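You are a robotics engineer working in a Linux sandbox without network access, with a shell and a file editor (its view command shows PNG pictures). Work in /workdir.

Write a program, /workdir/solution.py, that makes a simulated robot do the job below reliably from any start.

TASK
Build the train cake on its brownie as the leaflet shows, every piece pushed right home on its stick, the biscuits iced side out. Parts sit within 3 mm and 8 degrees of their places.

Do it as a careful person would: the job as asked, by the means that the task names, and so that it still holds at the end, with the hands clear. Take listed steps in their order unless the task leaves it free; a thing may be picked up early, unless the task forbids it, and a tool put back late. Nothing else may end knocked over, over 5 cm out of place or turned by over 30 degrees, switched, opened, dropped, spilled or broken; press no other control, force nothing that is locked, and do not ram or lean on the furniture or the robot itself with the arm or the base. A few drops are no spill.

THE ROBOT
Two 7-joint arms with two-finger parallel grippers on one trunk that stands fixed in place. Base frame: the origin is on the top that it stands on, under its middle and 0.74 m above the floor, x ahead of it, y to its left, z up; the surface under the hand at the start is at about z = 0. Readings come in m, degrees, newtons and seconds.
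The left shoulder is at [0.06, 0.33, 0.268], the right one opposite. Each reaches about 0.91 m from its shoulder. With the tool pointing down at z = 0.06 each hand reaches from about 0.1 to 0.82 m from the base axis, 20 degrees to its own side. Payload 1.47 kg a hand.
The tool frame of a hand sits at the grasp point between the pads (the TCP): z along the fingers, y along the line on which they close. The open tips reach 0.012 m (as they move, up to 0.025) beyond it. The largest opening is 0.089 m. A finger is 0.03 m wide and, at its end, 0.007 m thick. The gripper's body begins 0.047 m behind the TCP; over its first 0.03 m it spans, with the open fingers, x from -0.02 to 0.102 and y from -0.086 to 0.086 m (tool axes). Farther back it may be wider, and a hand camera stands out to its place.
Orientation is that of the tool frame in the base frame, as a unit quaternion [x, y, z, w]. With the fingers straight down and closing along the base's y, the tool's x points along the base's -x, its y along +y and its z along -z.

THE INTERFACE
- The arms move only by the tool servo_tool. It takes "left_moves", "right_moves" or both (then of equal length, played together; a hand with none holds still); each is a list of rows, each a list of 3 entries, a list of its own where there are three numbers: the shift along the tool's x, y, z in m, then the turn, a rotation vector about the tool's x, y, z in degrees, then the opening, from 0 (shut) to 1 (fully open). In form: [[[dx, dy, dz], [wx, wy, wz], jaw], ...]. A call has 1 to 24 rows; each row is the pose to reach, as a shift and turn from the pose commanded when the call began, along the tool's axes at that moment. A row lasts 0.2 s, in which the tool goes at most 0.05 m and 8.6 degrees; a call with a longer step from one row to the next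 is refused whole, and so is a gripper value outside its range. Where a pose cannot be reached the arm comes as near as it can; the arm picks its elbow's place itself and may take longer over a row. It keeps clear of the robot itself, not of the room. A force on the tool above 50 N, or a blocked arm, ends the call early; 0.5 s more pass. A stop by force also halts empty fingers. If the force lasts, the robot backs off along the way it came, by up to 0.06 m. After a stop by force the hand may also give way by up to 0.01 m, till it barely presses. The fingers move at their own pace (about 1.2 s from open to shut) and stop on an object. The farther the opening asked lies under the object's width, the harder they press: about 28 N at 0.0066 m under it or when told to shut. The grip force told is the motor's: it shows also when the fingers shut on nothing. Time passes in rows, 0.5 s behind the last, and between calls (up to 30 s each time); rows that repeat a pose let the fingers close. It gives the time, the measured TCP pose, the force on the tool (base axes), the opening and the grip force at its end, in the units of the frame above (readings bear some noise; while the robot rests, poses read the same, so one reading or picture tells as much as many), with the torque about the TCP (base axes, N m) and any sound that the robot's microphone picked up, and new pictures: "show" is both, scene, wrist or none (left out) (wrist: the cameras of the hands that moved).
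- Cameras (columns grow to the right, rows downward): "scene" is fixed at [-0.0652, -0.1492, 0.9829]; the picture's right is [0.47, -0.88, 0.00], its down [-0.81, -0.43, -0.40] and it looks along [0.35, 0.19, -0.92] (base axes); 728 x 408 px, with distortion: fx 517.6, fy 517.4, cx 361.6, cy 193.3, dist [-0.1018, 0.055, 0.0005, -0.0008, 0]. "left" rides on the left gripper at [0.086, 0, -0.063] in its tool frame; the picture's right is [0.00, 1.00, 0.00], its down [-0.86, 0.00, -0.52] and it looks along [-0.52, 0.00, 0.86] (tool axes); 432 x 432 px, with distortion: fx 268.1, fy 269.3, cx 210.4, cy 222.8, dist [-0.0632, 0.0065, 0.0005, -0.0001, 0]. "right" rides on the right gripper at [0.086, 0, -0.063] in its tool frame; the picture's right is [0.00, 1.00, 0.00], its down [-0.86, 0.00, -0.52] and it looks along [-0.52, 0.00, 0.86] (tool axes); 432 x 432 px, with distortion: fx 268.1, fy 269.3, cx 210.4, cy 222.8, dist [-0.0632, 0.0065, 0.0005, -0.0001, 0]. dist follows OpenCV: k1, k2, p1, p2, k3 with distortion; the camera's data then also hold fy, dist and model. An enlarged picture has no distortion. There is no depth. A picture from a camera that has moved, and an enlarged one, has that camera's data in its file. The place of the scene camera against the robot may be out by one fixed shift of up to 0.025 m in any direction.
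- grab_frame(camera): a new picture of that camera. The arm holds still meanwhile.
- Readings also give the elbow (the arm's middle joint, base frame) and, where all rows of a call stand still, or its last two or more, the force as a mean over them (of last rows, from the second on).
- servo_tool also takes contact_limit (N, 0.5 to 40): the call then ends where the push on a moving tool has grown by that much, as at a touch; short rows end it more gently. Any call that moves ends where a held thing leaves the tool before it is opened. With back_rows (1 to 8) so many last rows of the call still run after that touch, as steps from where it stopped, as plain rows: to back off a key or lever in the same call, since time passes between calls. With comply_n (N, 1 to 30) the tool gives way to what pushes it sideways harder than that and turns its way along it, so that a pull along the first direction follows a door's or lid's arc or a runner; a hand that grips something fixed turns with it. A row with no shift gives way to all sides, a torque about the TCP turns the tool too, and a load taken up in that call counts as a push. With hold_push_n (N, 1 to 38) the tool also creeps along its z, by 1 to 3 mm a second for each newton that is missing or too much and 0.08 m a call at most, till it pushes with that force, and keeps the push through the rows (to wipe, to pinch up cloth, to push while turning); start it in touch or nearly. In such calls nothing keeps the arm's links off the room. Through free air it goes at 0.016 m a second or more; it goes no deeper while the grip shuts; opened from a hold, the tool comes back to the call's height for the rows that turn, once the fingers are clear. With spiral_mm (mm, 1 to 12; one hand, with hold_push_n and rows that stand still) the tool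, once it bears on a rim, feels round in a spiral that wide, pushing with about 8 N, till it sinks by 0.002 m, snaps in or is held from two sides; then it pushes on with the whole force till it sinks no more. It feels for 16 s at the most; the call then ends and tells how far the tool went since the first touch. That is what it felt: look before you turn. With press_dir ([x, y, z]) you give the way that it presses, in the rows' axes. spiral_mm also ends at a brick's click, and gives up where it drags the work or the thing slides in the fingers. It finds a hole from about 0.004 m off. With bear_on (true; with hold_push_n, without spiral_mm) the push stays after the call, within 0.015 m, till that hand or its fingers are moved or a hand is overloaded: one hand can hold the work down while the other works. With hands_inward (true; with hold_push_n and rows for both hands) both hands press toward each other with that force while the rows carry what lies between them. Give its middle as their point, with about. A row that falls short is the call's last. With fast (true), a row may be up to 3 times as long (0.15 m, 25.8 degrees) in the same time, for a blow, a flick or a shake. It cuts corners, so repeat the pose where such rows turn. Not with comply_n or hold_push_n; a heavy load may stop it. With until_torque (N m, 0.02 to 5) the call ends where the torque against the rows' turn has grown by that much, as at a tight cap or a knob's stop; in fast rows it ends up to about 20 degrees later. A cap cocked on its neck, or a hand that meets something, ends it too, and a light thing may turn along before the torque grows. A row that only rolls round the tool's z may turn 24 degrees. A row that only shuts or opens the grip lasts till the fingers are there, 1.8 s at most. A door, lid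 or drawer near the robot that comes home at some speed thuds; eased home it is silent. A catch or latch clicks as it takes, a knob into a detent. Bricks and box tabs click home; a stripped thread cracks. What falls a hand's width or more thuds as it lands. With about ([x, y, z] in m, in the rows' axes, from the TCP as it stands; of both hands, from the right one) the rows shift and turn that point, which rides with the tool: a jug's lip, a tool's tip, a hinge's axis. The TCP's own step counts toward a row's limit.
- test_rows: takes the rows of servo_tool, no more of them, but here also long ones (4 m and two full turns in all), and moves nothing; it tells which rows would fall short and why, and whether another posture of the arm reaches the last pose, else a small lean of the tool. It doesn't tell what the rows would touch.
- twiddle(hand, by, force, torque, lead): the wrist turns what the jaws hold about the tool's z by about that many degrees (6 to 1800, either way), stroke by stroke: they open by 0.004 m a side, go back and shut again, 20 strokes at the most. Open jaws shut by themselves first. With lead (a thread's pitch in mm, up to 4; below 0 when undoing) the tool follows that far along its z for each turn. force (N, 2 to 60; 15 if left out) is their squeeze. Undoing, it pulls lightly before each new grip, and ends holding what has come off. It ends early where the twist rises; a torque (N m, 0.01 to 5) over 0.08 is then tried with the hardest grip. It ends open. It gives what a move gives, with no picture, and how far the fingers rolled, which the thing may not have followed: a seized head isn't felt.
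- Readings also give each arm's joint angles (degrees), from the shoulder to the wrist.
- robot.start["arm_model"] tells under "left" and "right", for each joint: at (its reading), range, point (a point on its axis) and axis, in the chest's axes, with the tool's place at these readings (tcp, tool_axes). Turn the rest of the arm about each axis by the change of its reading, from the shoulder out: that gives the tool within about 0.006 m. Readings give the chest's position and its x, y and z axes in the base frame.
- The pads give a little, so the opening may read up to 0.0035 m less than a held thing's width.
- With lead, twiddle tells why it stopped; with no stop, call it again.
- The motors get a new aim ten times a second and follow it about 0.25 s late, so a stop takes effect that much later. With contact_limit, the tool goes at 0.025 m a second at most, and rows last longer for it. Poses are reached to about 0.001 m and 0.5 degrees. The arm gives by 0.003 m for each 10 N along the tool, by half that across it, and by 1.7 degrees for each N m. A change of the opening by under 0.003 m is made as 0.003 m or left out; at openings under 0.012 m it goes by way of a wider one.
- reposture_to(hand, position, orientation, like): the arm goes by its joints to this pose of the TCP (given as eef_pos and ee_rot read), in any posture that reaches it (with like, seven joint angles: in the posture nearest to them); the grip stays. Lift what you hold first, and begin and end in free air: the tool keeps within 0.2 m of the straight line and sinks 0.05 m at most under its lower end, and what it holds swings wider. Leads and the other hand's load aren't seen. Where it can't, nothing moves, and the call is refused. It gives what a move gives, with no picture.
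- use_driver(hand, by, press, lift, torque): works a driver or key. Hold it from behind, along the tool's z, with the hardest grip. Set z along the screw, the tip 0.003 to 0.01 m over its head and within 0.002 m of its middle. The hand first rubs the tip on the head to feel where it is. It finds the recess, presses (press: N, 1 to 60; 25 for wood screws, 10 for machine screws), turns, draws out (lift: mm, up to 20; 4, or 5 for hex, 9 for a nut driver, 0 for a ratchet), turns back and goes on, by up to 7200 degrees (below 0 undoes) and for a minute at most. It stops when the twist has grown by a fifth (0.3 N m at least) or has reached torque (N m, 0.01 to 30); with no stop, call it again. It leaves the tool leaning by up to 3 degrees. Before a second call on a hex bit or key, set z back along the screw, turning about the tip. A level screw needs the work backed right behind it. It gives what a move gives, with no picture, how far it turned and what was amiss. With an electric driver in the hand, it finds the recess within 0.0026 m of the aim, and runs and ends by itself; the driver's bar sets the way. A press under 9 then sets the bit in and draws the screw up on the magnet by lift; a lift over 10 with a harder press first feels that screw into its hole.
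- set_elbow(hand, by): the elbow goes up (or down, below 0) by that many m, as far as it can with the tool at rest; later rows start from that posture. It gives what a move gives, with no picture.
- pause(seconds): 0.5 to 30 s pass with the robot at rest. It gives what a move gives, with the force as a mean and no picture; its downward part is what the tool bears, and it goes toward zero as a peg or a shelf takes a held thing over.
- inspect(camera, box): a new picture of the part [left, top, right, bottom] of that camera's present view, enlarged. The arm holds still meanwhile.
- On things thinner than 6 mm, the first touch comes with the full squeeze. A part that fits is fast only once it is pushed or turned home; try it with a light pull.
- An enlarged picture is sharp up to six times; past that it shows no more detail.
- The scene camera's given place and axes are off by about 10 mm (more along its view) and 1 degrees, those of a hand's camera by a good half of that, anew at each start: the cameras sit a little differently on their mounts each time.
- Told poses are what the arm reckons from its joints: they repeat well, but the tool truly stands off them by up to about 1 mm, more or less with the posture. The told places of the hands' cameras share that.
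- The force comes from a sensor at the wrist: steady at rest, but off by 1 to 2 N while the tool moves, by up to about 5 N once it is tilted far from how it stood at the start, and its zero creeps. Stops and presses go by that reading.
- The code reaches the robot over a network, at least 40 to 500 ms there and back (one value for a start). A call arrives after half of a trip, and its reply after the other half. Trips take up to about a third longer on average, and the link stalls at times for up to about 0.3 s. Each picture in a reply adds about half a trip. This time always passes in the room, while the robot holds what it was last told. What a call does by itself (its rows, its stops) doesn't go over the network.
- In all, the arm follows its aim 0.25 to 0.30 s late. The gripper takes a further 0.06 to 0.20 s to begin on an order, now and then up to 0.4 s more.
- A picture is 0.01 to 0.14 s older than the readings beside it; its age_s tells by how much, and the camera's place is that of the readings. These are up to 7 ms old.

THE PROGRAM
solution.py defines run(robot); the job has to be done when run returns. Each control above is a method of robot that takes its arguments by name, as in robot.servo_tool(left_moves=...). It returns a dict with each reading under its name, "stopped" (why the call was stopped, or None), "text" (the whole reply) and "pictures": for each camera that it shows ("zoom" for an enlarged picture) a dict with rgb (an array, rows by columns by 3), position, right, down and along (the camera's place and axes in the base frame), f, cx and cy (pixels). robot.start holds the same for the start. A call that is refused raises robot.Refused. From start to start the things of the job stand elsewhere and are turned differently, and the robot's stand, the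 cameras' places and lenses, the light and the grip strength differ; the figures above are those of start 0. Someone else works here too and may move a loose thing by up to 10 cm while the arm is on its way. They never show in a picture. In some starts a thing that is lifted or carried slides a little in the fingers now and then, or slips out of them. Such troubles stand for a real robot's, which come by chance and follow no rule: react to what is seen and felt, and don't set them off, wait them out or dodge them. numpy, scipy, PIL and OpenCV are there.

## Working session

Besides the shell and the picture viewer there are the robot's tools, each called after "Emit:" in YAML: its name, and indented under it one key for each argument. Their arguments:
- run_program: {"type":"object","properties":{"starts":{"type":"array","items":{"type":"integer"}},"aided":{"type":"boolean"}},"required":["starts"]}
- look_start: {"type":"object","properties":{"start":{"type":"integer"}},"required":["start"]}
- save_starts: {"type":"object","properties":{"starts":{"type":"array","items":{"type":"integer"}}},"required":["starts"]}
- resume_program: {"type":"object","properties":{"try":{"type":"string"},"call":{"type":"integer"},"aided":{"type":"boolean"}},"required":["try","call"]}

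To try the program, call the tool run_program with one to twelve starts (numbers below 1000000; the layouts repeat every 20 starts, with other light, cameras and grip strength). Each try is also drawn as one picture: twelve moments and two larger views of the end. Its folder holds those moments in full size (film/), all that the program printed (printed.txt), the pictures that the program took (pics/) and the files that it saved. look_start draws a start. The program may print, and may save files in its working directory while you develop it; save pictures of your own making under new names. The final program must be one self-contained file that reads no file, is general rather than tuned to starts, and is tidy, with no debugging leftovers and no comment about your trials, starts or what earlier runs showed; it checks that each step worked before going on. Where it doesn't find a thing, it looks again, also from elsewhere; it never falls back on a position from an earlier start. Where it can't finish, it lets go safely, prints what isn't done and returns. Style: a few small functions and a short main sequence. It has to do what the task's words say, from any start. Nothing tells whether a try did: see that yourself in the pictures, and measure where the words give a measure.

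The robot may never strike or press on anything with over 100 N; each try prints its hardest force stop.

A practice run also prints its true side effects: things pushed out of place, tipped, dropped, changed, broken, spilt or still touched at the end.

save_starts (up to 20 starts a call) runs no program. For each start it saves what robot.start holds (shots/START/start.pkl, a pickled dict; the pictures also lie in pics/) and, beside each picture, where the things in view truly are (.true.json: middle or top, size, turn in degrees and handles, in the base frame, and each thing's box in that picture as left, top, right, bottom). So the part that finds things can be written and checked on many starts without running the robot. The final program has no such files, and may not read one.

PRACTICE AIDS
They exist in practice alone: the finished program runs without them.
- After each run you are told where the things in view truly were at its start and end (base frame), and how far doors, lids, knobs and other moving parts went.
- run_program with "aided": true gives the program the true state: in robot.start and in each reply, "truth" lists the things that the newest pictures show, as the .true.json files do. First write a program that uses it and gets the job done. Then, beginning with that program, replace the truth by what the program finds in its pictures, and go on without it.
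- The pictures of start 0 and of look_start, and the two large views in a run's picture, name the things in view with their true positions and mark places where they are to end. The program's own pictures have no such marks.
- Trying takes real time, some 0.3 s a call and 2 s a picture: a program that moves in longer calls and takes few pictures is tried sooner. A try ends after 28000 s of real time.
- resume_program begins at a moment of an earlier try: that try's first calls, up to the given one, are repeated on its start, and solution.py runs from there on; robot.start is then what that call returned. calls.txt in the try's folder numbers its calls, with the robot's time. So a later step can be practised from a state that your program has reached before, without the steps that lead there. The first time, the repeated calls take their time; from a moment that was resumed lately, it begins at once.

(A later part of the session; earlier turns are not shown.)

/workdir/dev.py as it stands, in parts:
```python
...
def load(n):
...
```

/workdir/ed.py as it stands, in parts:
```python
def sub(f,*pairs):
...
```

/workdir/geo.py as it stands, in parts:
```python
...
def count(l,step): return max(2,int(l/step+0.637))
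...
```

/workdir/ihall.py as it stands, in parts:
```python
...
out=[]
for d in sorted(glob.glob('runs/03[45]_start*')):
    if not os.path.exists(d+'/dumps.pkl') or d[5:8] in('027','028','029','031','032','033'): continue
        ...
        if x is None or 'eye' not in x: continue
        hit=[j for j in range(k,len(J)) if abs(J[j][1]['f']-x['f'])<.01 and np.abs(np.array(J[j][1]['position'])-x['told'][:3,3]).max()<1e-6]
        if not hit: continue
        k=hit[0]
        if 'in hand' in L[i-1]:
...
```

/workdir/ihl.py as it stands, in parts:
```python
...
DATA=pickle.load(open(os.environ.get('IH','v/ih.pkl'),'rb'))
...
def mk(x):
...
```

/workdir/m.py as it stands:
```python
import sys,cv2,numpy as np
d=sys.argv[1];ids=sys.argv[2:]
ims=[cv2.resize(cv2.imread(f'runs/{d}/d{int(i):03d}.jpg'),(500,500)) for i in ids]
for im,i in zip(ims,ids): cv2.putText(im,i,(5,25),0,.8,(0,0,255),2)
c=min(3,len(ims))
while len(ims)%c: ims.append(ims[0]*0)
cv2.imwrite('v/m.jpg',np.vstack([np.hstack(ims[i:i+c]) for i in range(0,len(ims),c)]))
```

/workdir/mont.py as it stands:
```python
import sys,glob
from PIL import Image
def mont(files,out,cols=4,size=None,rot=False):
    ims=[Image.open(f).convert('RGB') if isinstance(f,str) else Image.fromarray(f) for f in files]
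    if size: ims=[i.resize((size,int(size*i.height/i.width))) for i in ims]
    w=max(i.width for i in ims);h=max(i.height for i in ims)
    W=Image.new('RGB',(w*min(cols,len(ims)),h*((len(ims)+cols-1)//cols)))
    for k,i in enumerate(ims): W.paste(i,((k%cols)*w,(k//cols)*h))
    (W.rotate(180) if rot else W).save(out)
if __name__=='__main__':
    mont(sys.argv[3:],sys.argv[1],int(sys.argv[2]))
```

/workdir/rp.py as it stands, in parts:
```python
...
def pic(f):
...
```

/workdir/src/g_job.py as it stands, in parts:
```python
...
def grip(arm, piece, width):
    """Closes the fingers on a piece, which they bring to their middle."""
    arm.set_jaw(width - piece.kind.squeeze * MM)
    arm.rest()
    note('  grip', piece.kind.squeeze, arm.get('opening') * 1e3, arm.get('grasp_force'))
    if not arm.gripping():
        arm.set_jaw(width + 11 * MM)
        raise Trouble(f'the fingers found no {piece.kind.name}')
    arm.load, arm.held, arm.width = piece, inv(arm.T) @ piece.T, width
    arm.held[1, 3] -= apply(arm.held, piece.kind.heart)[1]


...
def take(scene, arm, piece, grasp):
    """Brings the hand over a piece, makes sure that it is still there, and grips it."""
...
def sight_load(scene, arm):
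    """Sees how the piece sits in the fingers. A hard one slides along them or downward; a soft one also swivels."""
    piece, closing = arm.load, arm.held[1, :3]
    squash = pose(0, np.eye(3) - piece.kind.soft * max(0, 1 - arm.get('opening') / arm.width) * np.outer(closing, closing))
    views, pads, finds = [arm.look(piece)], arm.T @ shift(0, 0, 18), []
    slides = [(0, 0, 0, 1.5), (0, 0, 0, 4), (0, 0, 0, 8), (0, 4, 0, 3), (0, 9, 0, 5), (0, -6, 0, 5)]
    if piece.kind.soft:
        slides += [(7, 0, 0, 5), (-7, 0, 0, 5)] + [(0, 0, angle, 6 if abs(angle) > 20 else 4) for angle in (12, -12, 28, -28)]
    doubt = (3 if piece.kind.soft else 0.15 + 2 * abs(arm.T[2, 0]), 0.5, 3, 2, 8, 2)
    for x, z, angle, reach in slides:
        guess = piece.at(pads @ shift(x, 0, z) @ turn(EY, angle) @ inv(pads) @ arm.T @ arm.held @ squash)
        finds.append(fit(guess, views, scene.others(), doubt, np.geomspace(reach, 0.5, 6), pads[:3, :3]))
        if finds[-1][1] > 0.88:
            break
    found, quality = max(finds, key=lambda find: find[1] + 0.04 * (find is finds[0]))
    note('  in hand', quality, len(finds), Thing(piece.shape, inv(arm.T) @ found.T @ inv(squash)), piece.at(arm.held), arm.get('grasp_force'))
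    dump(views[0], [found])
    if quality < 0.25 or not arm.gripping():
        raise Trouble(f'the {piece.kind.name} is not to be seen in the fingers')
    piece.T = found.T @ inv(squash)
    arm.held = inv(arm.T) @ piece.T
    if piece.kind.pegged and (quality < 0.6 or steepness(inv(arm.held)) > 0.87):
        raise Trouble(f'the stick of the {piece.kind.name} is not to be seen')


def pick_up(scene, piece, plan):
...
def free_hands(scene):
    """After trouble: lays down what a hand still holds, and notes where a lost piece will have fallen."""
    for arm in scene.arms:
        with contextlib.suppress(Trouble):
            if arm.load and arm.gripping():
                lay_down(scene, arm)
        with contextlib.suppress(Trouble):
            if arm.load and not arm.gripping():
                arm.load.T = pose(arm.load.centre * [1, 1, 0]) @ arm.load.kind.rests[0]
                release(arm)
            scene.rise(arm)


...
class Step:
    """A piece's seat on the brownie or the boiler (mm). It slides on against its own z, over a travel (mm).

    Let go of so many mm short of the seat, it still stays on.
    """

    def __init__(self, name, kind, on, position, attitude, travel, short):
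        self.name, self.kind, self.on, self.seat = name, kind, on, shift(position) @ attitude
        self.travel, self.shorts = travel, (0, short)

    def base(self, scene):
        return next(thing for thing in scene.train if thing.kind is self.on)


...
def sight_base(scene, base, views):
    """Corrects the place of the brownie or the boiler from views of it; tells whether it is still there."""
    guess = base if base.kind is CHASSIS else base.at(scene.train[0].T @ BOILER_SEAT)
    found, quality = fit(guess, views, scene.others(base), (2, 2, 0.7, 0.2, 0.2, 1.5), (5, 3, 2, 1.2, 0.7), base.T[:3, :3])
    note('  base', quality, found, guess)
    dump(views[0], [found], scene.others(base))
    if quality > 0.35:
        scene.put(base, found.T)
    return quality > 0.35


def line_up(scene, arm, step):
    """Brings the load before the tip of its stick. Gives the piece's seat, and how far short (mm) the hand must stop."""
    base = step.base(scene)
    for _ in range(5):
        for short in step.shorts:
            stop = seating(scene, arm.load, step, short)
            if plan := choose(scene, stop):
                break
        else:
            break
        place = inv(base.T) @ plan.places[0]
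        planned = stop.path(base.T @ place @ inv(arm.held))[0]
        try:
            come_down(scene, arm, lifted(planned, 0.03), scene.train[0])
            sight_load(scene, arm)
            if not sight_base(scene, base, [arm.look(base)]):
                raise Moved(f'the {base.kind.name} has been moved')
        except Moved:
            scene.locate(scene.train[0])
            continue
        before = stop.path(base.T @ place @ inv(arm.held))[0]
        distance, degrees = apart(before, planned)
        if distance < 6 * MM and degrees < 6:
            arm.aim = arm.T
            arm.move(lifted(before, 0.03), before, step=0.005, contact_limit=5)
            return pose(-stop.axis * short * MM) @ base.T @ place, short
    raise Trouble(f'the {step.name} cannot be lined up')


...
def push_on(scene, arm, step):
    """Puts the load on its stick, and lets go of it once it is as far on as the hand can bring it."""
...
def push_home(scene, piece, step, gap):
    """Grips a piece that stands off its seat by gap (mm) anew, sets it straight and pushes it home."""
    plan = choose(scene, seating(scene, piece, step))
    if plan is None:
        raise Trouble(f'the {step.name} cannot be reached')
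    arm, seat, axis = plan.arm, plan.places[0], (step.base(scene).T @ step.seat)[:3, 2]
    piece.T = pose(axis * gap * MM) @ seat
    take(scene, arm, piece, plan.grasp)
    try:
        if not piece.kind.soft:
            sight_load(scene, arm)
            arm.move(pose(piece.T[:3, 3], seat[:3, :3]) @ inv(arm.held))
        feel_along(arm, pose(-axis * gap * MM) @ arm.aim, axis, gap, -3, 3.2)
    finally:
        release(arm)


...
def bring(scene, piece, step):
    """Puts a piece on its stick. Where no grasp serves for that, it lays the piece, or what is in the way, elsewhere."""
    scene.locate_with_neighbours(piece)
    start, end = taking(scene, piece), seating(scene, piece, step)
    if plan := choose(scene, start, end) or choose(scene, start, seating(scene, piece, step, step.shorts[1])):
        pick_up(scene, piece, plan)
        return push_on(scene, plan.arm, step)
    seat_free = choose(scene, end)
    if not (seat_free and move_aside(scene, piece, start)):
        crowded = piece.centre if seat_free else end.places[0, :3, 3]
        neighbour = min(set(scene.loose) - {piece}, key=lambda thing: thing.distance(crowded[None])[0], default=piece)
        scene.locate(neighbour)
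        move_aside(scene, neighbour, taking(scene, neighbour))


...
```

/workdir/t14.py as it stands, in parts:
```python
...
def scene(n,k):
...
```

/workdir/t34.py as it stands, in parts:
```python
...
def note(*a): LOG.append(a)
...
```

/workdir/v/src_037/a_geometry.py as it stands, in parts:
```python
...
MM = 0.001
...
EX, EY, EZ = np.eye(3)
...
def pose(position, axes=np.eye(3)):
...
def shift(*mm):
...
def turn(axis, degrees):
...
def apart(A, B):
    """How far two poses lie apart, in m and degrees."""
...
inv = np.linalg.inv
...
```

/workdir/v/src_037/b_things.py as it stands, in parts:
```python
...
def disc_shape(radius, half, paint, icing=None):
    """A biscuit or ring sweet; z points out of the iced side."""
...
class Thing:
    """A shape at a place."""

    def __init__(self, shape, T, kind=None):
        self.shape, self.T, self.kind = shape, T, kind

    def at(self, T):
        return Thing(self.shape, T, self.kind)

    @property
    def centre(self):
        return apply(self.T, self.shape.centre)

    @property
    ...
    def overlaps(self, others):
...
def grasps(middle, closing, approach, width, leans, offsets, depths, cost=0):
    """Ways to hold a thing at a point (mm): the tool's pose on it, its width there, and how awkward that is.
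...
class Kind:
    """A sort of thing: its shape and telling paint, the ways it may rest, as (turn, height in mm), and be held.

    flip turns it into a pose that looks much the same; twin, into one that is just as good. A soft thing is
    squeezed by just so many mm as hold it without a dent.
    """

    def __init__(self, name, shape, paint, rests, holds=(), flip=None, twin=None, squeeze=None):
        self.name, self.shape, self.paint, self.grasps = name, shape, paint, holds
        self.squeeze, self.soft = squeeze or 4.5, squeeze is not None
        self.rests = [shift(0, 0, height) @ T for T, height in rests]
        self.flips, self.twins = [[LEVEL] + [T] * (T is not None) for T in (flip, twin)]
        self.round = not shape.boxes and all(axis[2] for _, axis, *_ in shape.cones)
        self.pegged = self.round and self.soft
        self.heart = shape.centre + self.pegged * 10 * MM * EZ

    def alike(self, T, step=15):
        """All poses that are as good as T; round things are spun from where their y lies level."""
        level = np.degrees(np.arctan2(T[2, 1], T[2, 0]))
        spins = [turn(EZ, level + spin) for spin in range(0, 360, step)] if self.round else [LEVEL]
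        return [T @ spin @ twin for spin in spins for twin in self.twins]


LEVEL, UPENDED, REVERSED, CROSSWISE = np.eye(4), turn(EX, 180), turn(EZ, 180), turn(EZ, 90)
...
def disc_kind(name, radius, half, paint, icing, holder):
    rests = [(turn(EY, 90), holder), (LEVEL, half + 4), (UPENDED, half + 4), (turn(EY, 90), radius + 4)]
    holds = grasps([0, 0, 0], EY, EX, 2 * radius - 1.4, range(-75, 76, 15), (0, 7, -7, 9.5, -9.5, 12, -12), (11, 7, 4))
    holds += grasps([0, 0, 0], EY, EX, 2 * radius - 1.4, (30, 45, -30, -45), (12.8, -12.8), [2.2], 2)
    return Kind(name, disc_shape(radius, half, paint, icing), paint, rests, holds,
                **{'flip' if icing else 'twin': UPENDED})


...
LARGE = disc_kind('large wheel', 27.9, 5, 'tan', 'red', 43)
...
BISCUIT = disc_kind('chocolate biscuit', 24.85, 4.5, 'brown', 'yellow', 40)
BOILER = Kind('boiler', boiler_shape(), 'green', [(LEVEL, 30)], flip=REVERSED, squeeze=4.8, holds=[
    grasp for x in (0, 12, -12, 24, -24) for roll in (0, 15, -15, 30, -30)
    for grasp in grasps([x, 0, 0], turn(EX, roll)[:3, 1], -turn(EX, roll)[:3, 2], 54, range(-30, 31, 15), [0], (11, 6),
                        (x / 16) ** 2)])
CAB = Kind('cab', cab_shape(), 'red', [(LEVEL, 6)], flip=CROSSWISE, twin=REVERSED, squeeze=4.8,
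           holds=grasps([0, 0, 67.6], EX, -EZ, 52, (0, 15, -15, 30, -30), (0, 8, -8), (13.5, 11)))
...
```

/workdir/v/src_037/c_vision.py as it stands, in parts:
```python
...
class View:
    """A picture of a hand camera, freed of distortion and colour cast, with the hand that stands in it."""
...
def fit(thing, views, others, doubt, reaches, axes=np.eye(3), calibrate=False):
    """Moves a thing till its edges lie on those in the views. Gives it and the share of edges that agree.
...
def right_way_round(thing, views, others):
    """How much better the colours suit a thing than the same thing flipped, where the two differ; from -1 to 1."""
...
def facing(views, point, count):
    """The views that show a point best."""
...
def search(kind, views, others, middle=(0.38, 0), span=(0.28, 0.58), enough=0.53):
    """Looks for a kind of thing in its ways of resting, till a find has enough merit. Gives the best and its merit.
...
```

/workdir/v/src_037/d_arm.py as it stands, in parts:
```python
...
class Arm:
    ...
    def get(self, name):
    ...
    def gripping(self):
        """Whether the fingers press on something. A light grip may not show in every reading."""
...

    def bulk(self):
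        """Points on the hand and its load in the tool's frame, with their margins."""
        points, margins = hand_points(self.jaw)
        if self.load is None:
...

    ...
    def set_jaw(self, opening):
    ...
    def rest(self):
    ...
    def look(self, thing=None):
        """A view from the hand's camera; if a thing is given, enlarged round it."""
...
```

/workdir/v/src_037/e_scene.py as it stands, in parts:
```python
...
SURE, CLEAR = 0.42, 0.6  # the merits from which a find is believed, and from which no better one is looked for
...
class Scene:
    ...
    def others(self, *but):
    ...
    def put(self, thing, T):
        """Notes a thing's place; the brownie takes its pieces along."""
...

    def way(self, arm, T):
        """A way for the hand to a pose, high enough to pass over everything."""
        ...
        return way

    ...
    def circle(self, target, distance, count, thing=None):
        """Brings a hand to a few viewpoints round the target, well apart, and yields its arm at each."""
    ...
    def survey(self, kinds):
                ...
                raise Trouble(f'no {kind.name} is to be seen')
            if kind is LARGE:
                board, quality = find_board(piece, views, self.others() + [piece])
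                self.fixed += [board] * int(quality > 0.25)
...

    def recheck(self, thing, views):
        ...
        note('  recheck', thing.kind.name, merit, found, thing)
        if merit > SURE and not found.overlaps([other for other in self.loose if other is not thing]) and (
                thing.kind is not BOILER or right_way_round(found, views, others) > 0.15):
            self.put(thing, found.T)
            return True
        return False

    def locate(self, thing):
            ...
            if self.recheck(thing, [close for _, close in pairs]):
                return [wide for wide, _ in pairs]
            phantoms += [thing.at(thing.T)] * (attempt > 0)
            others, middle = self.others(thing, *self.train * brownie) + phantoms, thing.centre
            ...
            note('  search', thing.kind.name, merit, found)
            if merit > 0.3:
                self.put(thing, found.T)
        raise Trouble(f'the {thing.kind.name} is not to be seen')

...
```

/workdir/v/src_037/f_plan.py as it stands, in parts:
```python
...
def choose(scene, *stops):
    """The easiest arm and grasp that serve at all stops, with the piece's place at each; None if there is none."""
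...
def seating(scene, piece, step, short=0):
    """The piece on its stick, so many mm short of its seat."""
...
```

```bash
cd /workdir && export OMP_NUM_THREADS=1 OPENBLAS_NUM_THREADS=1 && cat ihl.py dev.py && sed -i "s/03\[45\]_start/03[457]_start/" ihall.py && time python ihall.py | tail -3 && cat > t37.py <<'E'
"""in-hand way-round votes"""
from ihl import *
import collections
R=collections.defaultdict(list)
for i,x in enumerate(DATA):
    k=x['things'][0][0]
    if k not in('large wheel','small wheel','chocolate biscuit','boiler'): continue
    q=float(x['line'].split()[3])
    if q<.45: continue
    v,t,Th=mk(x);r=right_way_round(t,[v],[]);R[k].append(r)
    if r<-0.05: print(i,x['run'],x['n'],k,q,round(r,2))
for k,r in R.items(): print(k,len(r),np.round(np.percentile(r,[0,2,10,25,50,90]),2))
E
IH=v/ihall.pkl python t37.py
```

```text
from rp import *
DATA=pickle.load(open(os.environ.get('IH','v/ih.pkl'),'rb'))
KINDS={k.name:k for k in PLAINEST_FIRST+[CHASSIS]}
def mk(x):
    Th,w=x['hand'];v=View(pic(x['file']),x['eye'],x['balance'],[Thing(hand_shape(w),Th)])
    k=KINDS[x['things'][0][0]]
    return v,Thing(k.shape,x['things'][0][1],k),Th
def desc(t,Th):
    H=inv(Th)@t.T;z=H[:3,2]
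    return np.r_[H[:3,3]*1e3,np.degrees(np.arctan2(-z[0],-z[2])),np.degrees(np.arcsin(z[1])),apply(H,-.02*EZ)*1e3]
import pickle,json,glob,time,sys
from mont import mont
exec(''.join(open(f).read() for f in sorted(glob.glob('/workdir/src/*.py'))))
note=lambda *a,**k:None
np.set_printoptions(precision=2,suppress=True,linewidth=200)
def truth(n):
    out={}
    for f in glob.glob(f'/workdir/shots/{n%20}/pics/*.true.json'):
        for t in json.load(open(f))['things']: out[(t['name'],tuple(t['centre']))]=t
    return list(out.values())
def true_things(n):
    out=[]
    for t in truth(n):
        c,Y,nm=np.array(t['centre']),turn(EZ,t['yaw']-90),t['name']
        P=pose(c)@Y
        if 'chassis' in nm: out.append(Thing(CHASSIS.shape,P@shift(0,0,-69),CHASSIS))
        for key,k in(('large',LARGE),('small',SMALL),('ring',RING),('chocolate biscuit',BISCUIT)):
            if nm.startswith(key): out.append(Thing(k.shape,P@turn(EY,90),k))
        if 'boiler' in nm: out.append(Thing(BOILER.shape,P@shift(-8,0,-.5),BOILER))
        if 'cab' in nm: out.append(Thing(CAB.shape,P@shift(0,0,-34),CAB))
        if 'roof' in nm: out.append(Thing(ROOF.shape,P@shift(0,0,-11),ROOF))
        if 'gum' in nm: out.append(Thing(GUMDROP.shape,P@turn(EY,-t['tilt']),GUMDROP))
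        if 'funnel' in nm: out.append(Thing(FUNNEL.shape,P@turn(EY,t['tilt'])@shift(0,0,-10),FUNNEL))
        if 'board' in nm: out.append(Thing(board_shape(1 if 'first' in nm else -1),P@turn(EZ,180)@shift(0,0,-16)))
        if 'leaflet' in nm: out.append(Thing(leaflet_shape(),P@turn(EZ,180)@shift(-96.5,0,-133)@turn(EY,-60),LEAFLET))
    return out
def overlay(view,things,scale=2,others=None):
    im=cv2.resize(np.clip((view.tone/16)**2-6,0,255).astype(np.uint8),None,fx=scale,fy=scale,interpolation=cv2.INTER_CUBIC)
    for t in things:
        P=visible_edges(t,view,[o for o in (things if others is None else others) if o is not t])[0]
        for u,v in (view.project(P)+.5)*scale-.5: cv2.circle(im,(int(u*16),int(v*16)),int(7*scale),(0,255,255),-1,cv2.LINE_AA,4)
    return im
def show(name,T): print(name,T[:3,3]*1e3,Rotation.from_matrix(T[:3,:3]).as_euler('xyz',degrees=True))
def load(n):
    return pickle.load(open(sorted(glob.glob(f'/workdir/runs/01[678]_start{n}/shots.pkl'))[-1],'rb'))
def calibrated(n):
    import os
    f=f'/workdir/v/cal{n}.pkl';S=load(n);C=[t for t in true_things(n) if t.kind is CHASSIS][0]
    eyes=pickle.load(open(f,'rb')) if os.path.exists(f) else {}
    out={}
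    for side in('left','right'):
        ss=[s for s in S if s['hand']==side];bal=white_balance(ss[0]['pic'])
        mk=lambda s,e:View(s['pic'],e,bal,[Thing(hand_shape(s['w']),s['T'])])
        if side not in eyes:
            V=[mk(s,np.eye(4)) for s in ss[:5]]
            c,q=fit(C,V,[],(20,20,2,.5,.5,10),(10,8,8,6,5,4,3,2,1.5,1,.7),calibrate=True)
            eyes[side]=inv(V[0].told)@V[0].T;print(n,side,'q %.2f'%q,'dC',(c.T-C.T)[:3,3]*1e3,'eye',eyes[side][:3,3]*1e3,np.degrees(rotvec(eyes[side][:3,:3])),bal)
        out[side]=[mk(s,eyes[side]) for s in ss]
    pickle.dump(eyes,open(f,'wb'));return out
runs/037_start77 0
runs/037_start88 0
runs/037_start89 0
small wheel 144 [-0.02  0.16  0.46  0.82  0.99  1.  ]
large wheel 144 [0.06 0.15 0.34 0.72 0.96 1.  ]
boiler 74 [0.   0.08 0.34 0.43 0.58 0.78]
chocolate biscuit 72 [0.22 0.25 0.3  0.39 0.99 0.99]
real	0m2.609s
user	0m1.038s
sys	0m0.344s
```

```bash
cd /workdir && export OMP_NUM_THREADS=1 OPENBLAS_NUM_THREADS=1 && sed -i "s/.max()<1e-6\]/.max()<(1e-6 if d[5:8]<'037' else 2.5e-3) and np.abs(np.array(J[j][1]['along'])-x['told'][:3,2]).max()<3e-4]/; s/k=hit\[0\]/k=hit[0]+0/" ihall.py && python - <<'E'
import re
s=open('/workdir/ihl.py').read()
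s=s.replace("v=View(pic(x['file']),","v=View(dict(pic(x['file']),position=x['told'][:3,3]),")
open('/workdir/ihl.py','w').write(s)
E
python ihall.py | tail -3; IH=v/ihall.pkl python t37.py; sed -n '/===== left buffer/,/===== boiler/p' runs/037_start74/log.txt | grep -v "flips\|confirm" | cut -c1-190
```

```text
runs/037_start77 39
runs/037_start88 39
runs/037_start89 44
1296 037_start74 99 boiler 0.68 -0.51
1297 037_start74 100 boiler 0.69 -0.48
1298 037_start74 102 boiler 0.69 -0.41
1299 037_start74 104 boiler 0.67 -0.46
1300 037_start74 106 boiler 0.68 -0.46
1301 037_start74 108 boiler 0.69 -0.47
1302 037_start74 110 boiler 0.68 -0.41
1315 037_start77 26 large wheel 0.68 -0.99
1316 037_start77 27 large wheel 0.68 -1.0
small wheel 217 [-0.02  0.17  0.44  0.82  0.99  1.  ]
large wheel 220 [-1.    0.1   0.22  0.54  0.95  1.  ]
boiler 132 [-0.51 -0.46  0.21  0.39  0.54  0.75]
chocolate biscuit 99 [0.22 0.25 0.3  0.4  0.99 0.99]
 818 ===== left buffer 450.40 391.20
 861   recheck ring sweet 0.86 @[196.6 -298.8 34.4] d<[1.8 -0.3 -0.5] [-0.1 -4.7 3.7]>
 869 no plan 2 2198
 876 plan right 4.21 grasp 2.21 strain [0.7 0.8] crowd [0.4 0.2] checks 174 <[192.9 -298.8 57.1] az -1 lean 15 to -1> <[166.5 1.7 59.9] az 3 lean 21 to -45>
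     (d041)
 887   grip 4.50 21.60 18.00
 891   in hand 0.90 1 @[9.2 -0.3 21.6] d<[0.2 -0.3 0.1] [-0.1 0.4 -0.3]> 18.00
     (d042)
 891 no plan 1 16
 891 plan right 0.99 grasp 0 strain [0.8] crowd [0.2] checks 5 <[167.0 1.1 60.4] az 3 lean 21 to -45>
 905   in hand 0.85 6 @[9.1 -0.2 21.0] d<[-0.1 0.1 -0.6] [0.0 -0.3 0.0]> 17.60
     (d043)
 906   base 0.95 @[270.9 26.9 68.8] d<[-0.5 -0.7 -0.2] [-0.2 0.2 -0.2]>
     (d044)
 910   in hand 0.83 6 @[9.2 -0.4 21.1] d<[0.0 -0.2 0.1] [-0.0 -0.1 -0.2]> 18.20
     (d045)
 911   base 0.98 @[271.0 27.2 68.7] d<[-0.1 0.3 -0.1] [0.0 0.1 -0.1]>
     (d046)
 916     out 21.40 push -0.00 side [-0.0 0.0 -0.1] g 17.80 [-0.2 -0.2 0.7]
 917     out 18.40 push 0.20 side [-0.0 -0.0 -0.1] g 17.90 [-0.1 0.2 0.3]
 919     out 15.40 push 0.00 side [0.0 -0.0 0.1] g 17.70 [0.3 -0.1 0.2]
 922     out 12.40 push 0.00 side [0.0 0.0 0.0] g 18.00 [0.7 0.1 0.1]
 925     out 9.50 push -0.10 side [-0.0 -0.2 0.1] g 17.40 [-0.2 0.2 -0.0]
 925   felt to 9.50
 931   base 0.97 @[270.9 27.4 68.6] d<[-0.2 -0.1 -0.1] [-0.2 0.1 0.3]>
     (d047)
 931   seated left buffer 0.87 3 <[-0.1 0.3 8.9] [-0.2 0.2 -0.0]>
     (d048)
 946   base 0.79 @[271.2 27.1 69.2] d<[0.8 -0.1 0.6] [0.1 -0.3 -0.1]>
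     (d049)
 946   seated left buffer 0.89 4 <[0.8 0.1 9.6] [2.1 7.2 0.0]>
     (d050)
 952 plan left 3.00 grasp 2.07 strain [0.1] crowd [0.8] checks 855 <[167.9 7.3 52.5] az -1 lean 0 to 179>
     (d051)
 968   grip 4.50 21.30 17.80
 968   in hand 0.88 1 @[12.5 -0.1 14.0] d<[-0.0 -0.1 0.3] [0.0 -0.5 0.0]> 17.80
     (d052)
 982     out 6.62 push 3.91 side [0.0 1.5 1.2] g 17.50 [-2.2 0.0 -0.2]
 982   felt to 6.62
 993   base 0.96 @[271.1 26.6 68.5] d<[-0.3 -0.4 -0.7] [0.0 0.2 0.0]>
     (d053)
 994   seated left buffer 0.71 5 <[-0.0 -0.0 9.1] [0.2 1.2 -0.0]>
     (d054)
1026   base 0.70 @[271.6 27.0 69.1] d<[0.5 0.4 0.6] [0.1 -0.0 0.1]>
     (d055)
1026   seated left buffer 0.85 4 <[0.9 0.0 9.4] [0.1 6.0 0.0]>
     (d056)
1038 plan left 3.00 grasp 2.07 strain [0.1] crowd [0.8] checks 857 <[168.3 7.1 52.6] az -1 lean 0 to 179>
     (d057)
1055   grip 4.50 21.30 18.00
1056   in hand 0.79 6 @[11.9 -0.0 14.7] d<[0.0 -0.0 0.4] [0.0 -1.2 -0.0]> 18.00
     (d058)
1069     out 6.44 push 2.11 side [0.0 1.3 1.1] g 17.80 [-1.4 0.0 -0.3]
1073     out 3.44 push 1.20 side [-0.0 -0.3 -0.1] g 17.60 [-0.2 0.0 -0.2]
1077     out 1.94 push 2.41 side [0.0 1.0 -0.2] g 17.50 [-1.7 -0.1 -0.2]
1081     out 0.44 push 2.10 side [-0.0 -0.1 -0.2] g 18.10 [-0.9 -0.2 -0.1]
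1085     out -1.06 push 2.91 side [0.0 0.8 -0.2] g 18.20 [-1.2 -0.4 -0.3]
1089     out -2.56 push 2.90 side [0.0 0.3 -0.2] g 18.00 [-1.4 -0.2 -0.2]
1091     out -3 push 2.90 side [0.0 0.4 -0.2] g 17.80 [-1.7 -0.2 -0.2]
1091   felt to -3
1099   base 0.45 @[273.7 27.3 68.4] d<[2.1 0.3 -0.7] [-0.0 0.0 0.5]>
     (d059)
1101   seated left buffer 0.81 5 <[0.0 -0.1 1.1] [-0.1 0.9 -0.0]>
     (d060)
1101 ===== boiler 604.40 526.30
```

```bash
cd /workdir && python m.py 037_start74 48 50 51 52 58 60 && python3 - <<'E'
import glob,re
for f in sorted(glob.glob('runs/03[4-7]_start*/log.txt')):
    step=None;buf=[];out={}
    for l in open(f):
        t=l[5:].split()
        if not t: continue
        if t[0]=='=====': step=' '.join(t[1:-2])
        if step and ('buffer' in step or 'wheel' in step or 'door' in step):
            b=out.setdefault(step,[])
            if t[0]=='grip': b.append('G')
            if t[0]=='felt': b.append('f'+t[2])
            if t[0]=='seated': b.append('s%s/%s'%re.search(r'<\[\S+ \S+ (\S+)\] \[\S+ (\S+)',l).groups())
            if t[0]=='out' and float(t[3])>1.5 and float(t[1])>0: b.append('!%s:%s'%(t[1],t[3]))
    for k,b in out.items():
        if b.count('G')>1: print(f[5:-8],k,*b[:24])
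E
```

```text
034_start31 right buffer G !18.40:1.54 !15.40:1.60 !3.00:2.13 !1.50:3.06 f0.00 s-6.9/-0.2 s-6.5/-0.5 G f-1.00 s0.3/0.1
034_start31 left buffer G !18.40:1.94 !1.50:4.77 f1.50 s-2.1/0.1 s-1.5/-0.0 G !0.05:2.58 f-1.45 s0.2/0.1
034_start32 left buffer G f9.50 s-8.5/0.0 s-9.8/-4.4 G !3.80:2.53 !3.00:3.36 f3.00 s3.3/0.2 s3.8/-0.1 G f-1.50 s0.1/0.4
034_start36 right buffer G f-1.50 G f-1.50 s0.1/0.3
034_start36 left buffer G f9.50 s-9.2/-0.8 s-7.7/-0.2 G f-1.50 s-0.2/0.0
034_start46 left buffer G f-3.00 G f-1.50 s0.1/-0.2 s2.9/-2.4 s2.6/-0.0 G f-1.89 s0.2/-0.2
034_start49 left buffer G f9.50 s7.8/0.3 s9.0/9.6 G !6.00:3.72 f6.00 s7.6/0.1 s8.0/0.0 G f-1.50 s-0.1/-0.0
035_start41 left buffer G !12.40:2.31 !12.40:2.01 !3.00:1.51 f-3 s-8.0/-0.2 s-7.7/0.1 G f-1.50 s0.2/0.5
035_start42 boiler door G f8 s5.2/0.6 s5.5/-0.1 G f-3 s-0.3/0.2
035_start43 right buffer G f0.00 s-1.2/0.3 s-3.1/-0.4 s-4.3/1.8 G f-1.50 s-1.8/-0.2 s-0.5/-0.4
035_start43 left buffer G !12.40:3.08 !12.40:1.88 !1.50:2.64 f1.50 s-4.2/-1.2 s-10.6/-9.0 G !7.57:3.28 f7.57 s-10.9/-4.3 s-10.0/-8.6 G !7.02:2.80 !4.02:3.51 f4.02 s-9.7/-4.5 s-9.2/-5.2 G !3.19:3.02 !1.69:3.34 f1.69 s-6.5/0.2 s-5.8/1.6
035_start47 left buffer G !1.50:2.12 f-3 s-7.7/-0.0 s-7.2/-0.3 G f-1.50 s0.1/-0.1
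035_start47 boiler door G f8 s7.6/5.6 s6.6/10.2 G f-3 s-0.8/0.7
035_start68 left buffer G f-1.50 G f-1.50 s-0.2/-0.4
035_start69 rear right wheel G f-3 s4.8/0.9 s4.9/0.1 G f-3 s0.1/0.5
035_start69 left buffer G f0.00 G f-1.50 s-0.3/0.1
037_start74 left buffer G f9.50 s8.9/0.2 s9.6/7.2 G !6.62:3.91 f6.62 s9.1/1.2 s9.4/6.0 G !6.44:2.11 !1.94:2.41 !0.44:2.10 f-3 s1.1/0.9
037_start89 rear right wheel G !12.30:2.36 f12.30 !3.00:2.08 f-3 s7.6/9.3 s7.2/8.8 G f-3 s0.4/0.3
037_start89 left buffer G f9.50 s7.2/0.2 s8.7/-0.0 G f-1.50 s0.1/0.0
```

View /workdir/v/m.jpg

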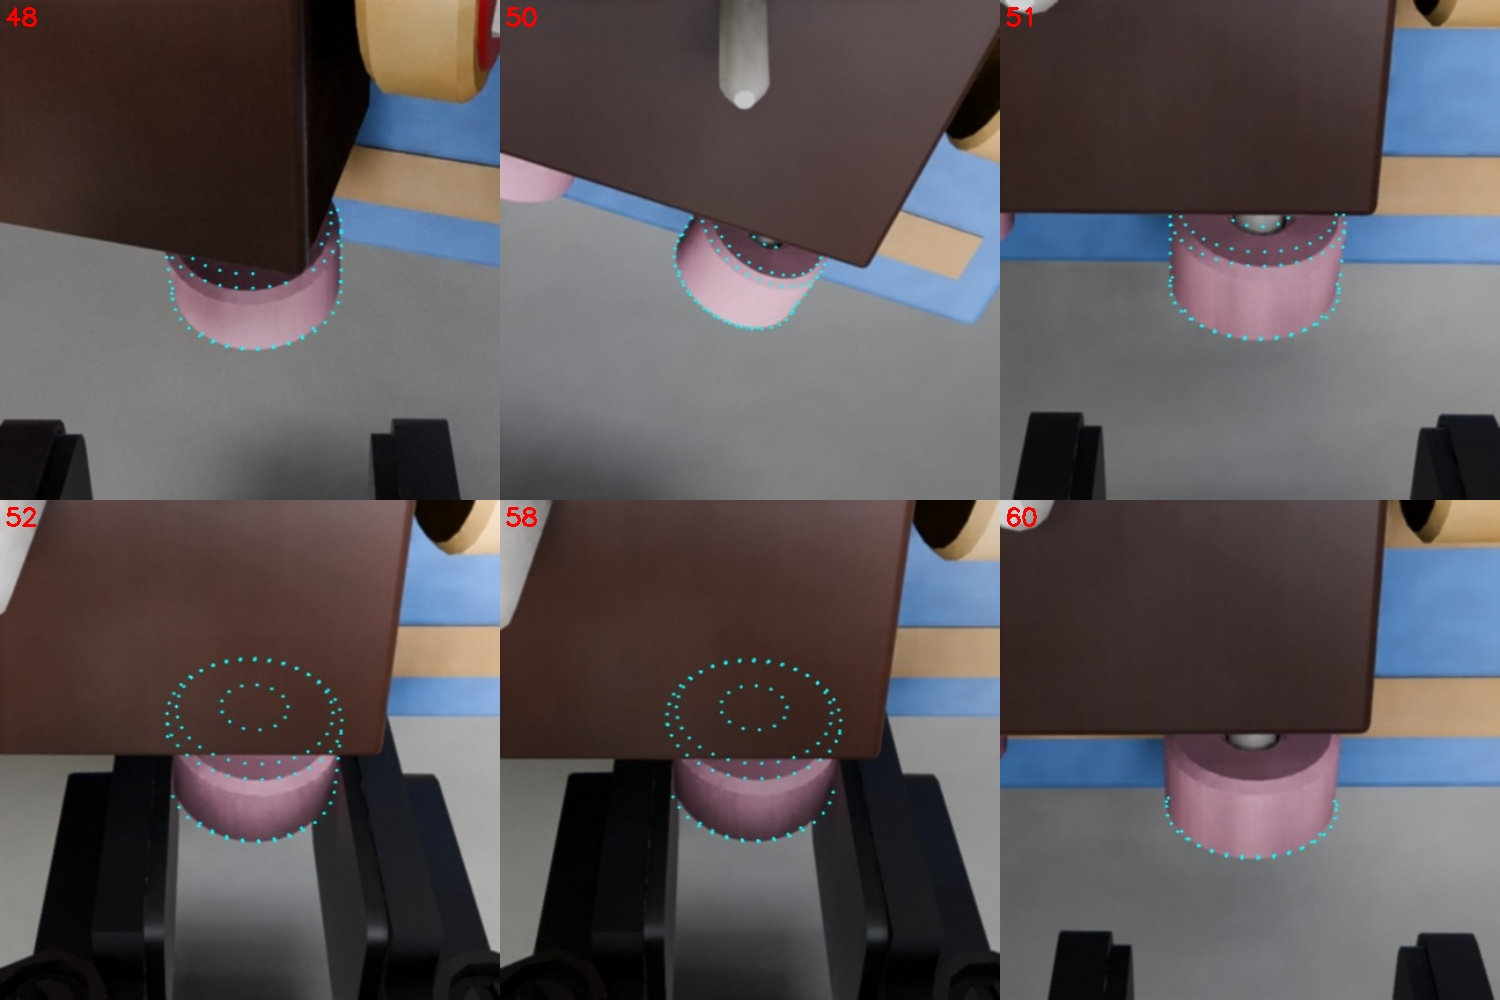

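```bash
cd /workdir && export OMP_NUM_THREADS=1 OPENBLAS_NUM_THREADS=1 && ls v/src_037 >/dev/null && cat ed.py && cat > /tmp/e1.py <<'E'
from ed import sub
sub('b_things.py',
('''    """A shape at a place."""

    def __init__(self, shape, T, kind=None):
        self.shape, self.T, self.kind = shape, T, kind
''','''    """A shape at a place. Its evidence tells how clearly it has been seen which way round it is."""

    def __init__(self, shape, T, kind=None):
        self.shape, self.T, self.kind, self.evidence = shape, T, kind, 0
'''),
('''    flip turns it into a pose that looks much the same; twin, into one that is just as good. A soft thing is
    squeezed by just so many mm as hold it without a dent.
    """

    def __init__(self, name, shape, paint, rests, holds=(), flip=None, twin=None, squeeze=None):
        self.name, self.shape, self.paint, self.grasps = name, shape, paint, holds
        self.squeeze, self.soft = squeeze or 4.5, squeeze is not None
''','''    flip turns it into a pose that looks much the same; twin, into one that is just as good. A thing with a front
    differs from its flip on that face alone. A soft thing is squeezed by few mm, and by more only if the grip
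    stays under the least force (N) that carries it.
    """

    def __init__(self, name, shape, paint, rests, holds=(), flip=None, twin=None, front=None, squeeze=None, least=0):
        self.name, self.shape, self.paint, self.grasps, self.front = name, shape, paint, holds, front
        self.squeeze, self.soft, self.least = squeeze or 4.5, squeeze is not None, least
'''),
('''    return Kind(name, disc_shape(radius, half, paint, icing), paint, rests, holds,
                **{'flip' if icing else 'twin': UPENDED})
''','''    sides = dict(flip=UPENDED, front=EZ) if icing else dict(twin=UPENDED)
    return Kind(name, disc_shape(radius, half, paint, icing), paint, rests, holds, **sides)
'''),
('''flip=REVERSED, squeeze=4.8, holds=[
    grasp for x in (0, 12, -12, 24, -24) for roll in (0, 15, -15, 30, -30)
    for grasp in grasps([x, 0, 0], turn(EX, roll)[:3, 1], -turn(EX, roll)[:3, 2], 54, range(-30, 31, 15), [0], (11, 6),
                        (x / 16) ** 2)])
''','''flip=REVERSED, front=EX, squeeze=4.8, least=2, holds=[
    grasp for x in (0, 12, -12, 24, -24) for roll in (0, 15, -15, 30, -30) for lean in range(-30, 31, 15)
    for grasp in grasps([x, 0, 0], turn(EX, roll)[:3, 1], -turn(EX, roll)[:3, 2], 54, [lean], [0], (11, 8),
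                        (x / 7) ** 2 + abs(lean) / 2)])
'''),
('twin=REVERSED, squeeze=4.8,','twin=REVERSED, squeeze=5.3, least=1.1,'))
sub('d_arm.py',
('''    def bulk(self):''','''    def steady_grip(self):
        """Waits till the fingers stand still, and gives their mean force then."""
        readings = []
        while len(readings) < 12 and (len(readings) < 4 or np.ptp(readings[-4:], axis=0)[0] > 0.5 * MM):
            self.rest()
            readings.append((self.get('opening'), self.get('grasp_force')))
        note('  grip', self.jaw * 1e3, *['%.1f/%.1f' % (a * 1e3, b) for a, b in readings])
        return np.mean(readings[-4:], axis=0)[1]

    def bulk(self):'''))
sub('e_scene.py',
('''    def way(self, arm, T):''','''    def accept(self, thing, found, views):
        """Notes a find. A thing with a front is set the right way round, by the views and by what was known there."""
        T, front = found.T, thing.kind.front
        if front is not None:
            same = (T[:3, :3] @ front) @ (thing.T[:3, :3] @ front) * (apart(T, thing.T)[0] < 15 * MM)
            evidence = min(thing.evidence, 0.35) * same + right_way_round(found, views, self.others(thing))
            note('    evidence', thing.evidence, same, evidence)
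            T, thing.evidence = T @ thing.kind.flips[int(evidence < 0)], abs(evidence)
        self.put(thing, T)

    def way(self, arm, T):'''),
('''            if kind is LARGE:
''','''            self.accept(piece, piece, facing(views, piece.centre, 8))
            if kind is LARGE:
'''),
('''        if merit > SURE and not found.overlaps([other for other in self.loose if other is not thing]) and (
                thing.kind is not BOILER or right_way_round(found, views, others) > 0.15):
            self.put(thing, found.T)
            return True
        return False
''','''        there = merit > SURE and not found.overlaps([other for other in self.loose if other is not thing])
        if there:
            self.accept(thing, found, views)
        return there
'''),
('''                return [wide for wide, _ in pairs]
''','''                if thing.kind.front is not None and thing.evidence < 0.2:
                    self.accept(thing, thing, [arm.look(thing) for arm in self.circle(thing.centre, 0.25, 5, thing)])
                return [wide for wide, _ in pairs]
'''),
('''            if merit > 0.3:
                self.put(thing, found.T)
''','''            if merit > 0.3:
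                self.accept(thing, found, views)
'''))
sub('g_job.py',
('''    arm.set_jaw(width - piece.kind.squeeze * MM)
    arm.rest()
    note('  grip', piece.kind.squeeze, arm.get('opening') * 1e3, arm.get('grasp_force'))
    if not arm.gripping():
''','''    for more in (0, 3.1, 6.2):
        arm.set_jaw(width - (piece.kind.squeeze + more) * MM)
        if arm.steady_grip() >= piece.kind.least:
            break
    if not arm.gripping():
'''),
('''    piece.T = found.T @ inv(squash)
    arm.held = inv(arm.T) @ piece.T
''','''    piece.T = found.T @ inv(squash)
    if piece.kind.front is not None and right_way_round(found, views, scene.others()) < -0.25:
        note('  FLIPPED IN HAND')
        piece.T = piece.T @ piece.kind.flips[1]
    arm.held = inv(arm.T) @ piece.T
'''),
('''                arm.load.T = pose(arm.load.centre * [1, 1, 0]) @ arm.load.kind.rests[0]
''','''                arm.load.T, arm.load.evidence = pose(arm.load.centre * [1, 1, 0]) @ arm.load.kind.rests[0], 0
'''),
('''    Let go of so many mm short of the seat, it still stays on.
    """

    def __init__(self, name, kind, on, position, attitude, travel, short):
        self.name, self.kind, self.on, self.seat = name, kind, on, shift(position) @ attitude
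        self.travel, self.shorts = travel, (0, short)
''','''    Let go of up to so many mm short of the seat, it still stays on.
    """

    def __init__(self, name, kind, on, position, attitude, travel, short):
        self.name, self.kind, self.on, self.seat = name, kind, on, shift(position) @ attitude
        self.travel, self.shorts = travel, (0, 0.68 * short, short)
'''),
('''    found, quality = fit(guess, views, scene.others(base), (2, 2, 0.7, 0.2, 0.2, 1.5), (5, 3, 2, 1.2, 0.7), base.T[:3, :3])
    note('  base', quality, found, guess)
''','''    finds = []
    for doubt, reaches in ((2, (5, 3, 2, 1.2, 0.7)), (8, (13, 10, 7, 4, 2, 1.2, 0.7))):
        finds.append(fit(guess, views, scene.others(base), (doubt, doubt, 0.7, 0.2, 0.2, 0.7 * doubt), reaches, base.T[:3, :3]))
        if finds[0][1] > 0.75:
            break
    found, quality = max(finds, key=lambda find: find[1] + 0.05 * (find is finds[0]))
    note('  base', quality, found, guess, [find[1] * 100 for find in finds])
'''),
('''    piece.T = pose(axis * gap * MM) @ seat
    take(scene, arm, piece, plan.grasp)
''','''    piece.T = min(piece.kind.alike(piece.T), key=lambda T: apart(T, seat)[1])
    take(scene, arm, piece, plan.grasp._replace(T=inv(piece.T) @ pose(axis * gap * MM) @ seat @ plan.grasp.T))
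'''),
('''    if plan := choose(scene, start, end) or choose(scene, start, seating(scene, piece, step, step.shorts[1])):
        pick_up(scene, piece, plan)
        return push_on(scene, plan.arm, step)
''','''    for short in step.shorts:
        if plan := choose(scene, start, seating(scene, piece, step, short) if short else end):
            pick_up(scene, piece, plan)
            return push_on(scene, plan.arm, step)
'''))
E
python /tmp/e1.py 2>&1 || PYTHONPATH=. python /tmp/e1.py; cat t14.py; time python t36.py 5,6 $(seq 0 19) 2>&1 | cut -c1-200
```

```text
def sub(f,*pairs):
    p='/workdir/src/'+f;s=open(p).read()
    for a,b in pairs:
        assert a in s,(f,a)
        s=s.replace(a,b)
    open(p,'w').write(s)
"""planner chains from every rest: t14.py LAYOUT STEPINDEX [rests]"""
from dev import *
class R:
    start=pickle.load(open('/workdir/shots/0/start.pkl','rb'))
def scene(n,k):
    sc=Scene(R);sc.reaches=lambda *a:True
    TT=true_things(n);sc.train=[t for t in TT if t.kind is CHASSIS];sc.fixed+=[t for t in TT if t.kind in(None,LEAFLET)];sc.loose=[t for t in TT if t.kind not in(None,LEAFLET,CHASSIS)]
    if not any(t.kind is FUNNEL for t in sc.loose): sc.loose.append(Thing(FUNNEL.shape,shift(350,300,6)@FUNNEL.rests[0],FUNNEL))
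    for st in STEPS[:k+1]:
        seat=st.base(sc).T@st.seat;p=min([t for t in sc.loose if t.kind is st.kind],key=lambda t:apart(t.T,seat)[0])
        if st is STEPS[k]: return sc,p,st
        p.T=seat;sc.loose.remove(p);sc.train.append(p)
def desc(plan,stops):
    g=plan.grasp;out=plan.arm.side[0]+' g%s c%.1f'%(np.round(inv(g.T)[[0,2],3]*1e3).astype(int),g.cost)
    for s,pl in zip(stops,plan.places):
        T=pl@g.T;gi=[i for i,x in enumerate(s.grasps) if x is g][0];pi=np.argmin(abs(s.places-pl).sum((1,2)))
        out+=' (az %.0f lean %.0f s%.1f c%.1f)'%(np.degrees(np.arctan2(T[1,0],T[0,0])),np.degrees(np.arccos(min(1,-T[2,2]))),plan.arm.strain(T),s.crowds[gi,pi])
    return out
def chain(sc,p,st):
    out=[]
    for _ in range(3):
        start=taking(sc,p)
        for short in st.shorts:
            end=seating(sc,p,st,short)
            if plan:=choose(sc,start,end): return out+['SEAT short %g '%short+desc(plan,(start,end))]
        for (i,rest),yaws in itertools.product(enumerate(p.kind.rests),((90,-90),(60,120,-60,-120))):
            end=laying(sc,p,rest,yaws)
            if plan:=choose(sc,start,end): out.append('lay%d '%i+desc(plan,(start,end)));p.T=plan.places[1];break
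        else: break
    return out+['FAIL']
if __name__=='__main__':
    n,k=int(sys.argv[1]),int(sys.argv[2])
    for i in (map(int,sys.argv[3:]) if len(sys.argv)>3 else range(len(STEPS[k].kind.rests))):
        for yaw in (20,130):
            sc,p,st=scene(n,k);t=time.time()
            if i>=0:
                rest=p.kind.rests[i];rest=pose([0,0,-p.at(rest).points[:,2].min()]-p.at(rest).centre*[1,1,0])@rest
                p.T=pose(roomy_spots(sc,p)[0])@turn(EZ,yaw)@rest
            elif yaw>20: continue
            print(n,st.name,'rest',i,'yaw',yaw,' -> '.join(chain(sc,p,st)),'%.0fs'%(time.time()-t),flush=True)
0 [253.  19.] left buffer SEAT short 6.46 r g[10 21] c2.2 (az -2 lean 15 s1.3 c0.3) (az 5 lean 21 s0.8 c0.9) 9s
0 [253.  19.] boiler SEAT short 0 l g[ 0 10] c0.0 (az -100 lean 0 s0.4 c0.1) (az -179 lean 0 s0.8 c0.0) 0s
1 [313. -66.] left buffer SEAT short 0 r g[-12  21] c3.5 (az 0 lean 0 s0.0 c0.1) (az -180 lean 0 s0.9 c0.8) 2s
1 [313. -66.] boiler SEAT short 0 l g[ 0 10] c0.0 (az 60 lean 0 s0.4 c0.0) (az -180 lean 0 s1.1 c0.0) 0s
2 [304. -28.] left buffer SEAT short 0 r g[-12  21] c3.5 (az 0 lean 0 s0.4 c0.1) (az -178 lean 0 s0.8 c0.8) 2s
2 [304. -28.] boiler SEAT short 0 l g[ 0 10] c0.0 (az -7 lean 0 s0.2 c0.0) (az -178 lean 0 s1.0 c0.0) 0s
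3 [235.  28.] left buffer SEAT short 0 l g[-12  21] c3.5 (az 0 lean 0 s0.4 c0.1) (az 6 lean 0 s0.2 c0.8) 2s
3 [235.  28.] boiler SEAT short 0 r g[ 0 10] c0.0 (az 177 lean 0 s1.5 c0.0) (az 6 lean 0 s0.2 c0.0) 0s
5 [321.  -4.] left buffer SEAT short 0 r g[12 21] c3.5 (az 0 lean 15 s1.2 c0.9) (az -1 lean 0 s0.1 c0.8) 3s
5 [321.  -4.] boiler SEAT short 0 l g[ 0 10] c0.0 (az -76 lean 0 s0.0 c0.2) (az 179 lean 0 s1.3 c0.0) 0s
6 [253.  21.] left buffer SEAT short 6.46 r g[10 21] c2.2 (az 0 lean 15 s0.8 c0.3) (az 6 lean 21 s0.8 c0.9) 9s
6 [253.  21.] boiler SEAT short 0 r g[ 0 10] c0.0 (az 115 lean 0 s1.0 c0.0) (az -178 lean 0 s0.9 c0.0) 0s
7 [318.  64.] left buffer SEAT short 0 r g[12 21] c3.5 (az 0 lean 15 s0.4 c1.0) (az -1 lean 0 s0.2 c0.8) 3s
7 [318.  64.] boiler SEAT short 0 l g[ 0 10] c0.0 (az -112 lean 0 s0.4 c0.0) (az 179 lean 0 s1.5 c0.0) 0s
9 [260.  14.] left buffer SEAT short 6.46 r g[10 21] c2.2 (az -6 lean 15 s1.9 c0.3) (az -2 lean 21 s0.8 c0.9) 9s
9 [260.  14.] boiler SEAT short 0 l g[ 0 10] c0.0 (az -69 lean 0 s0.1 c0.0) (az 174 lean 0 s1.1 c0.0) 0s
10 [320. -87.] left buffer SEAT short 0 r g[-12  21] c3.5 (az 3 lean 0 s0.1 c0.1) (az 178 lean 0 s0.9 c0.8) 2s
10 [320. -87.] boiler SEAT short 0 l g[ 0 10] c0.0 (az -19 lean 0 s0.1 c0.0) (az 178 lean 0 s1.2 c0.0) 0s
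11 [250.  64.] left buffer SEAT short 0 r g[12 21] c3.5 (az 3 lean 15 s1.8 c0.9) (az -1 lean 0 s0.2 c0.8) 3s
11 [250.  64.] boiler SEAT short 0 r g[ 0 10] c0.0 (az 157 lean 0 s2.5 c0.0) (az 179 lean 0 s0.8 c0.0) 0s
13 [262.  24.] left buffer SEAT short 6.46 r g[10 21] c2.2 (az 4 lean 15 s0.4 c0.3) (az 2 lean 21 s0.8 c0.9) 8s
13 [262.  24.] boiler SEAT short 0 l g[ 0 10] c0.0 (az 1 lean 0 s0.0 c0.0) (az 178 lean 0 s1.0 c0.0) 0s
14 [270.  25.] left buffer SEAT short 6.46 r g[10 21] c2.2 (az -1 lean 15 s0.7 c0.3) (az 4 lean 21 s0.8 c0.9) 8s
14 [270.  25.] boiler SEAT short 0 l g[ 0 10] c0.0 (az -6 lean 0 s0.1 c0.0) (az -180 lean 0 s1.0 c0.0) 0s
15 [255.  93.] left buffer SEAT short 0 r g[12 21] c3.5 (az 4 lean 15 s0.7 c0.9) (az 2 lean 0 s0.3 c0.8) 3s
15 [255.  93.] boiler SEAT short 0 r g[ 0 10] c0.0 (az -178 lean 15 s4.0 c0.2) (az -178 lean 15 s1.3 c0.2) 0s
18 [ 335. -120.] left buffer SEAT short 0 r g[12 21] c3.5 (az 4 lean 0 s0.0 c0.1) (az 4 lean 0 s0.0 c0.8) 2s
18 [ 335. -120.] boiler SEAT short 0 r g[ 0 10] c0.0 (az 161 lean 0 s1.1 c0.0) (az -176 lean 0 s2.4 c0.0) 0s
19 [325.  26.] left buffer SEAT short 0 r g[-12  21] c3.5 (az 1 lean 0 s0.2 c0.1) (az 178 lean 0 s0.7 c0.8) 2s
19 [325.  26.] boiler SEAT short 0 l g[ 0 10] c0.0 (az 54 lean 0 s0.1 c0.0) (az 178 lean 0 s1.5 c0.0) 0s
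real	1m9.062s
user	1m8.718s
sys	0m0.078s
```

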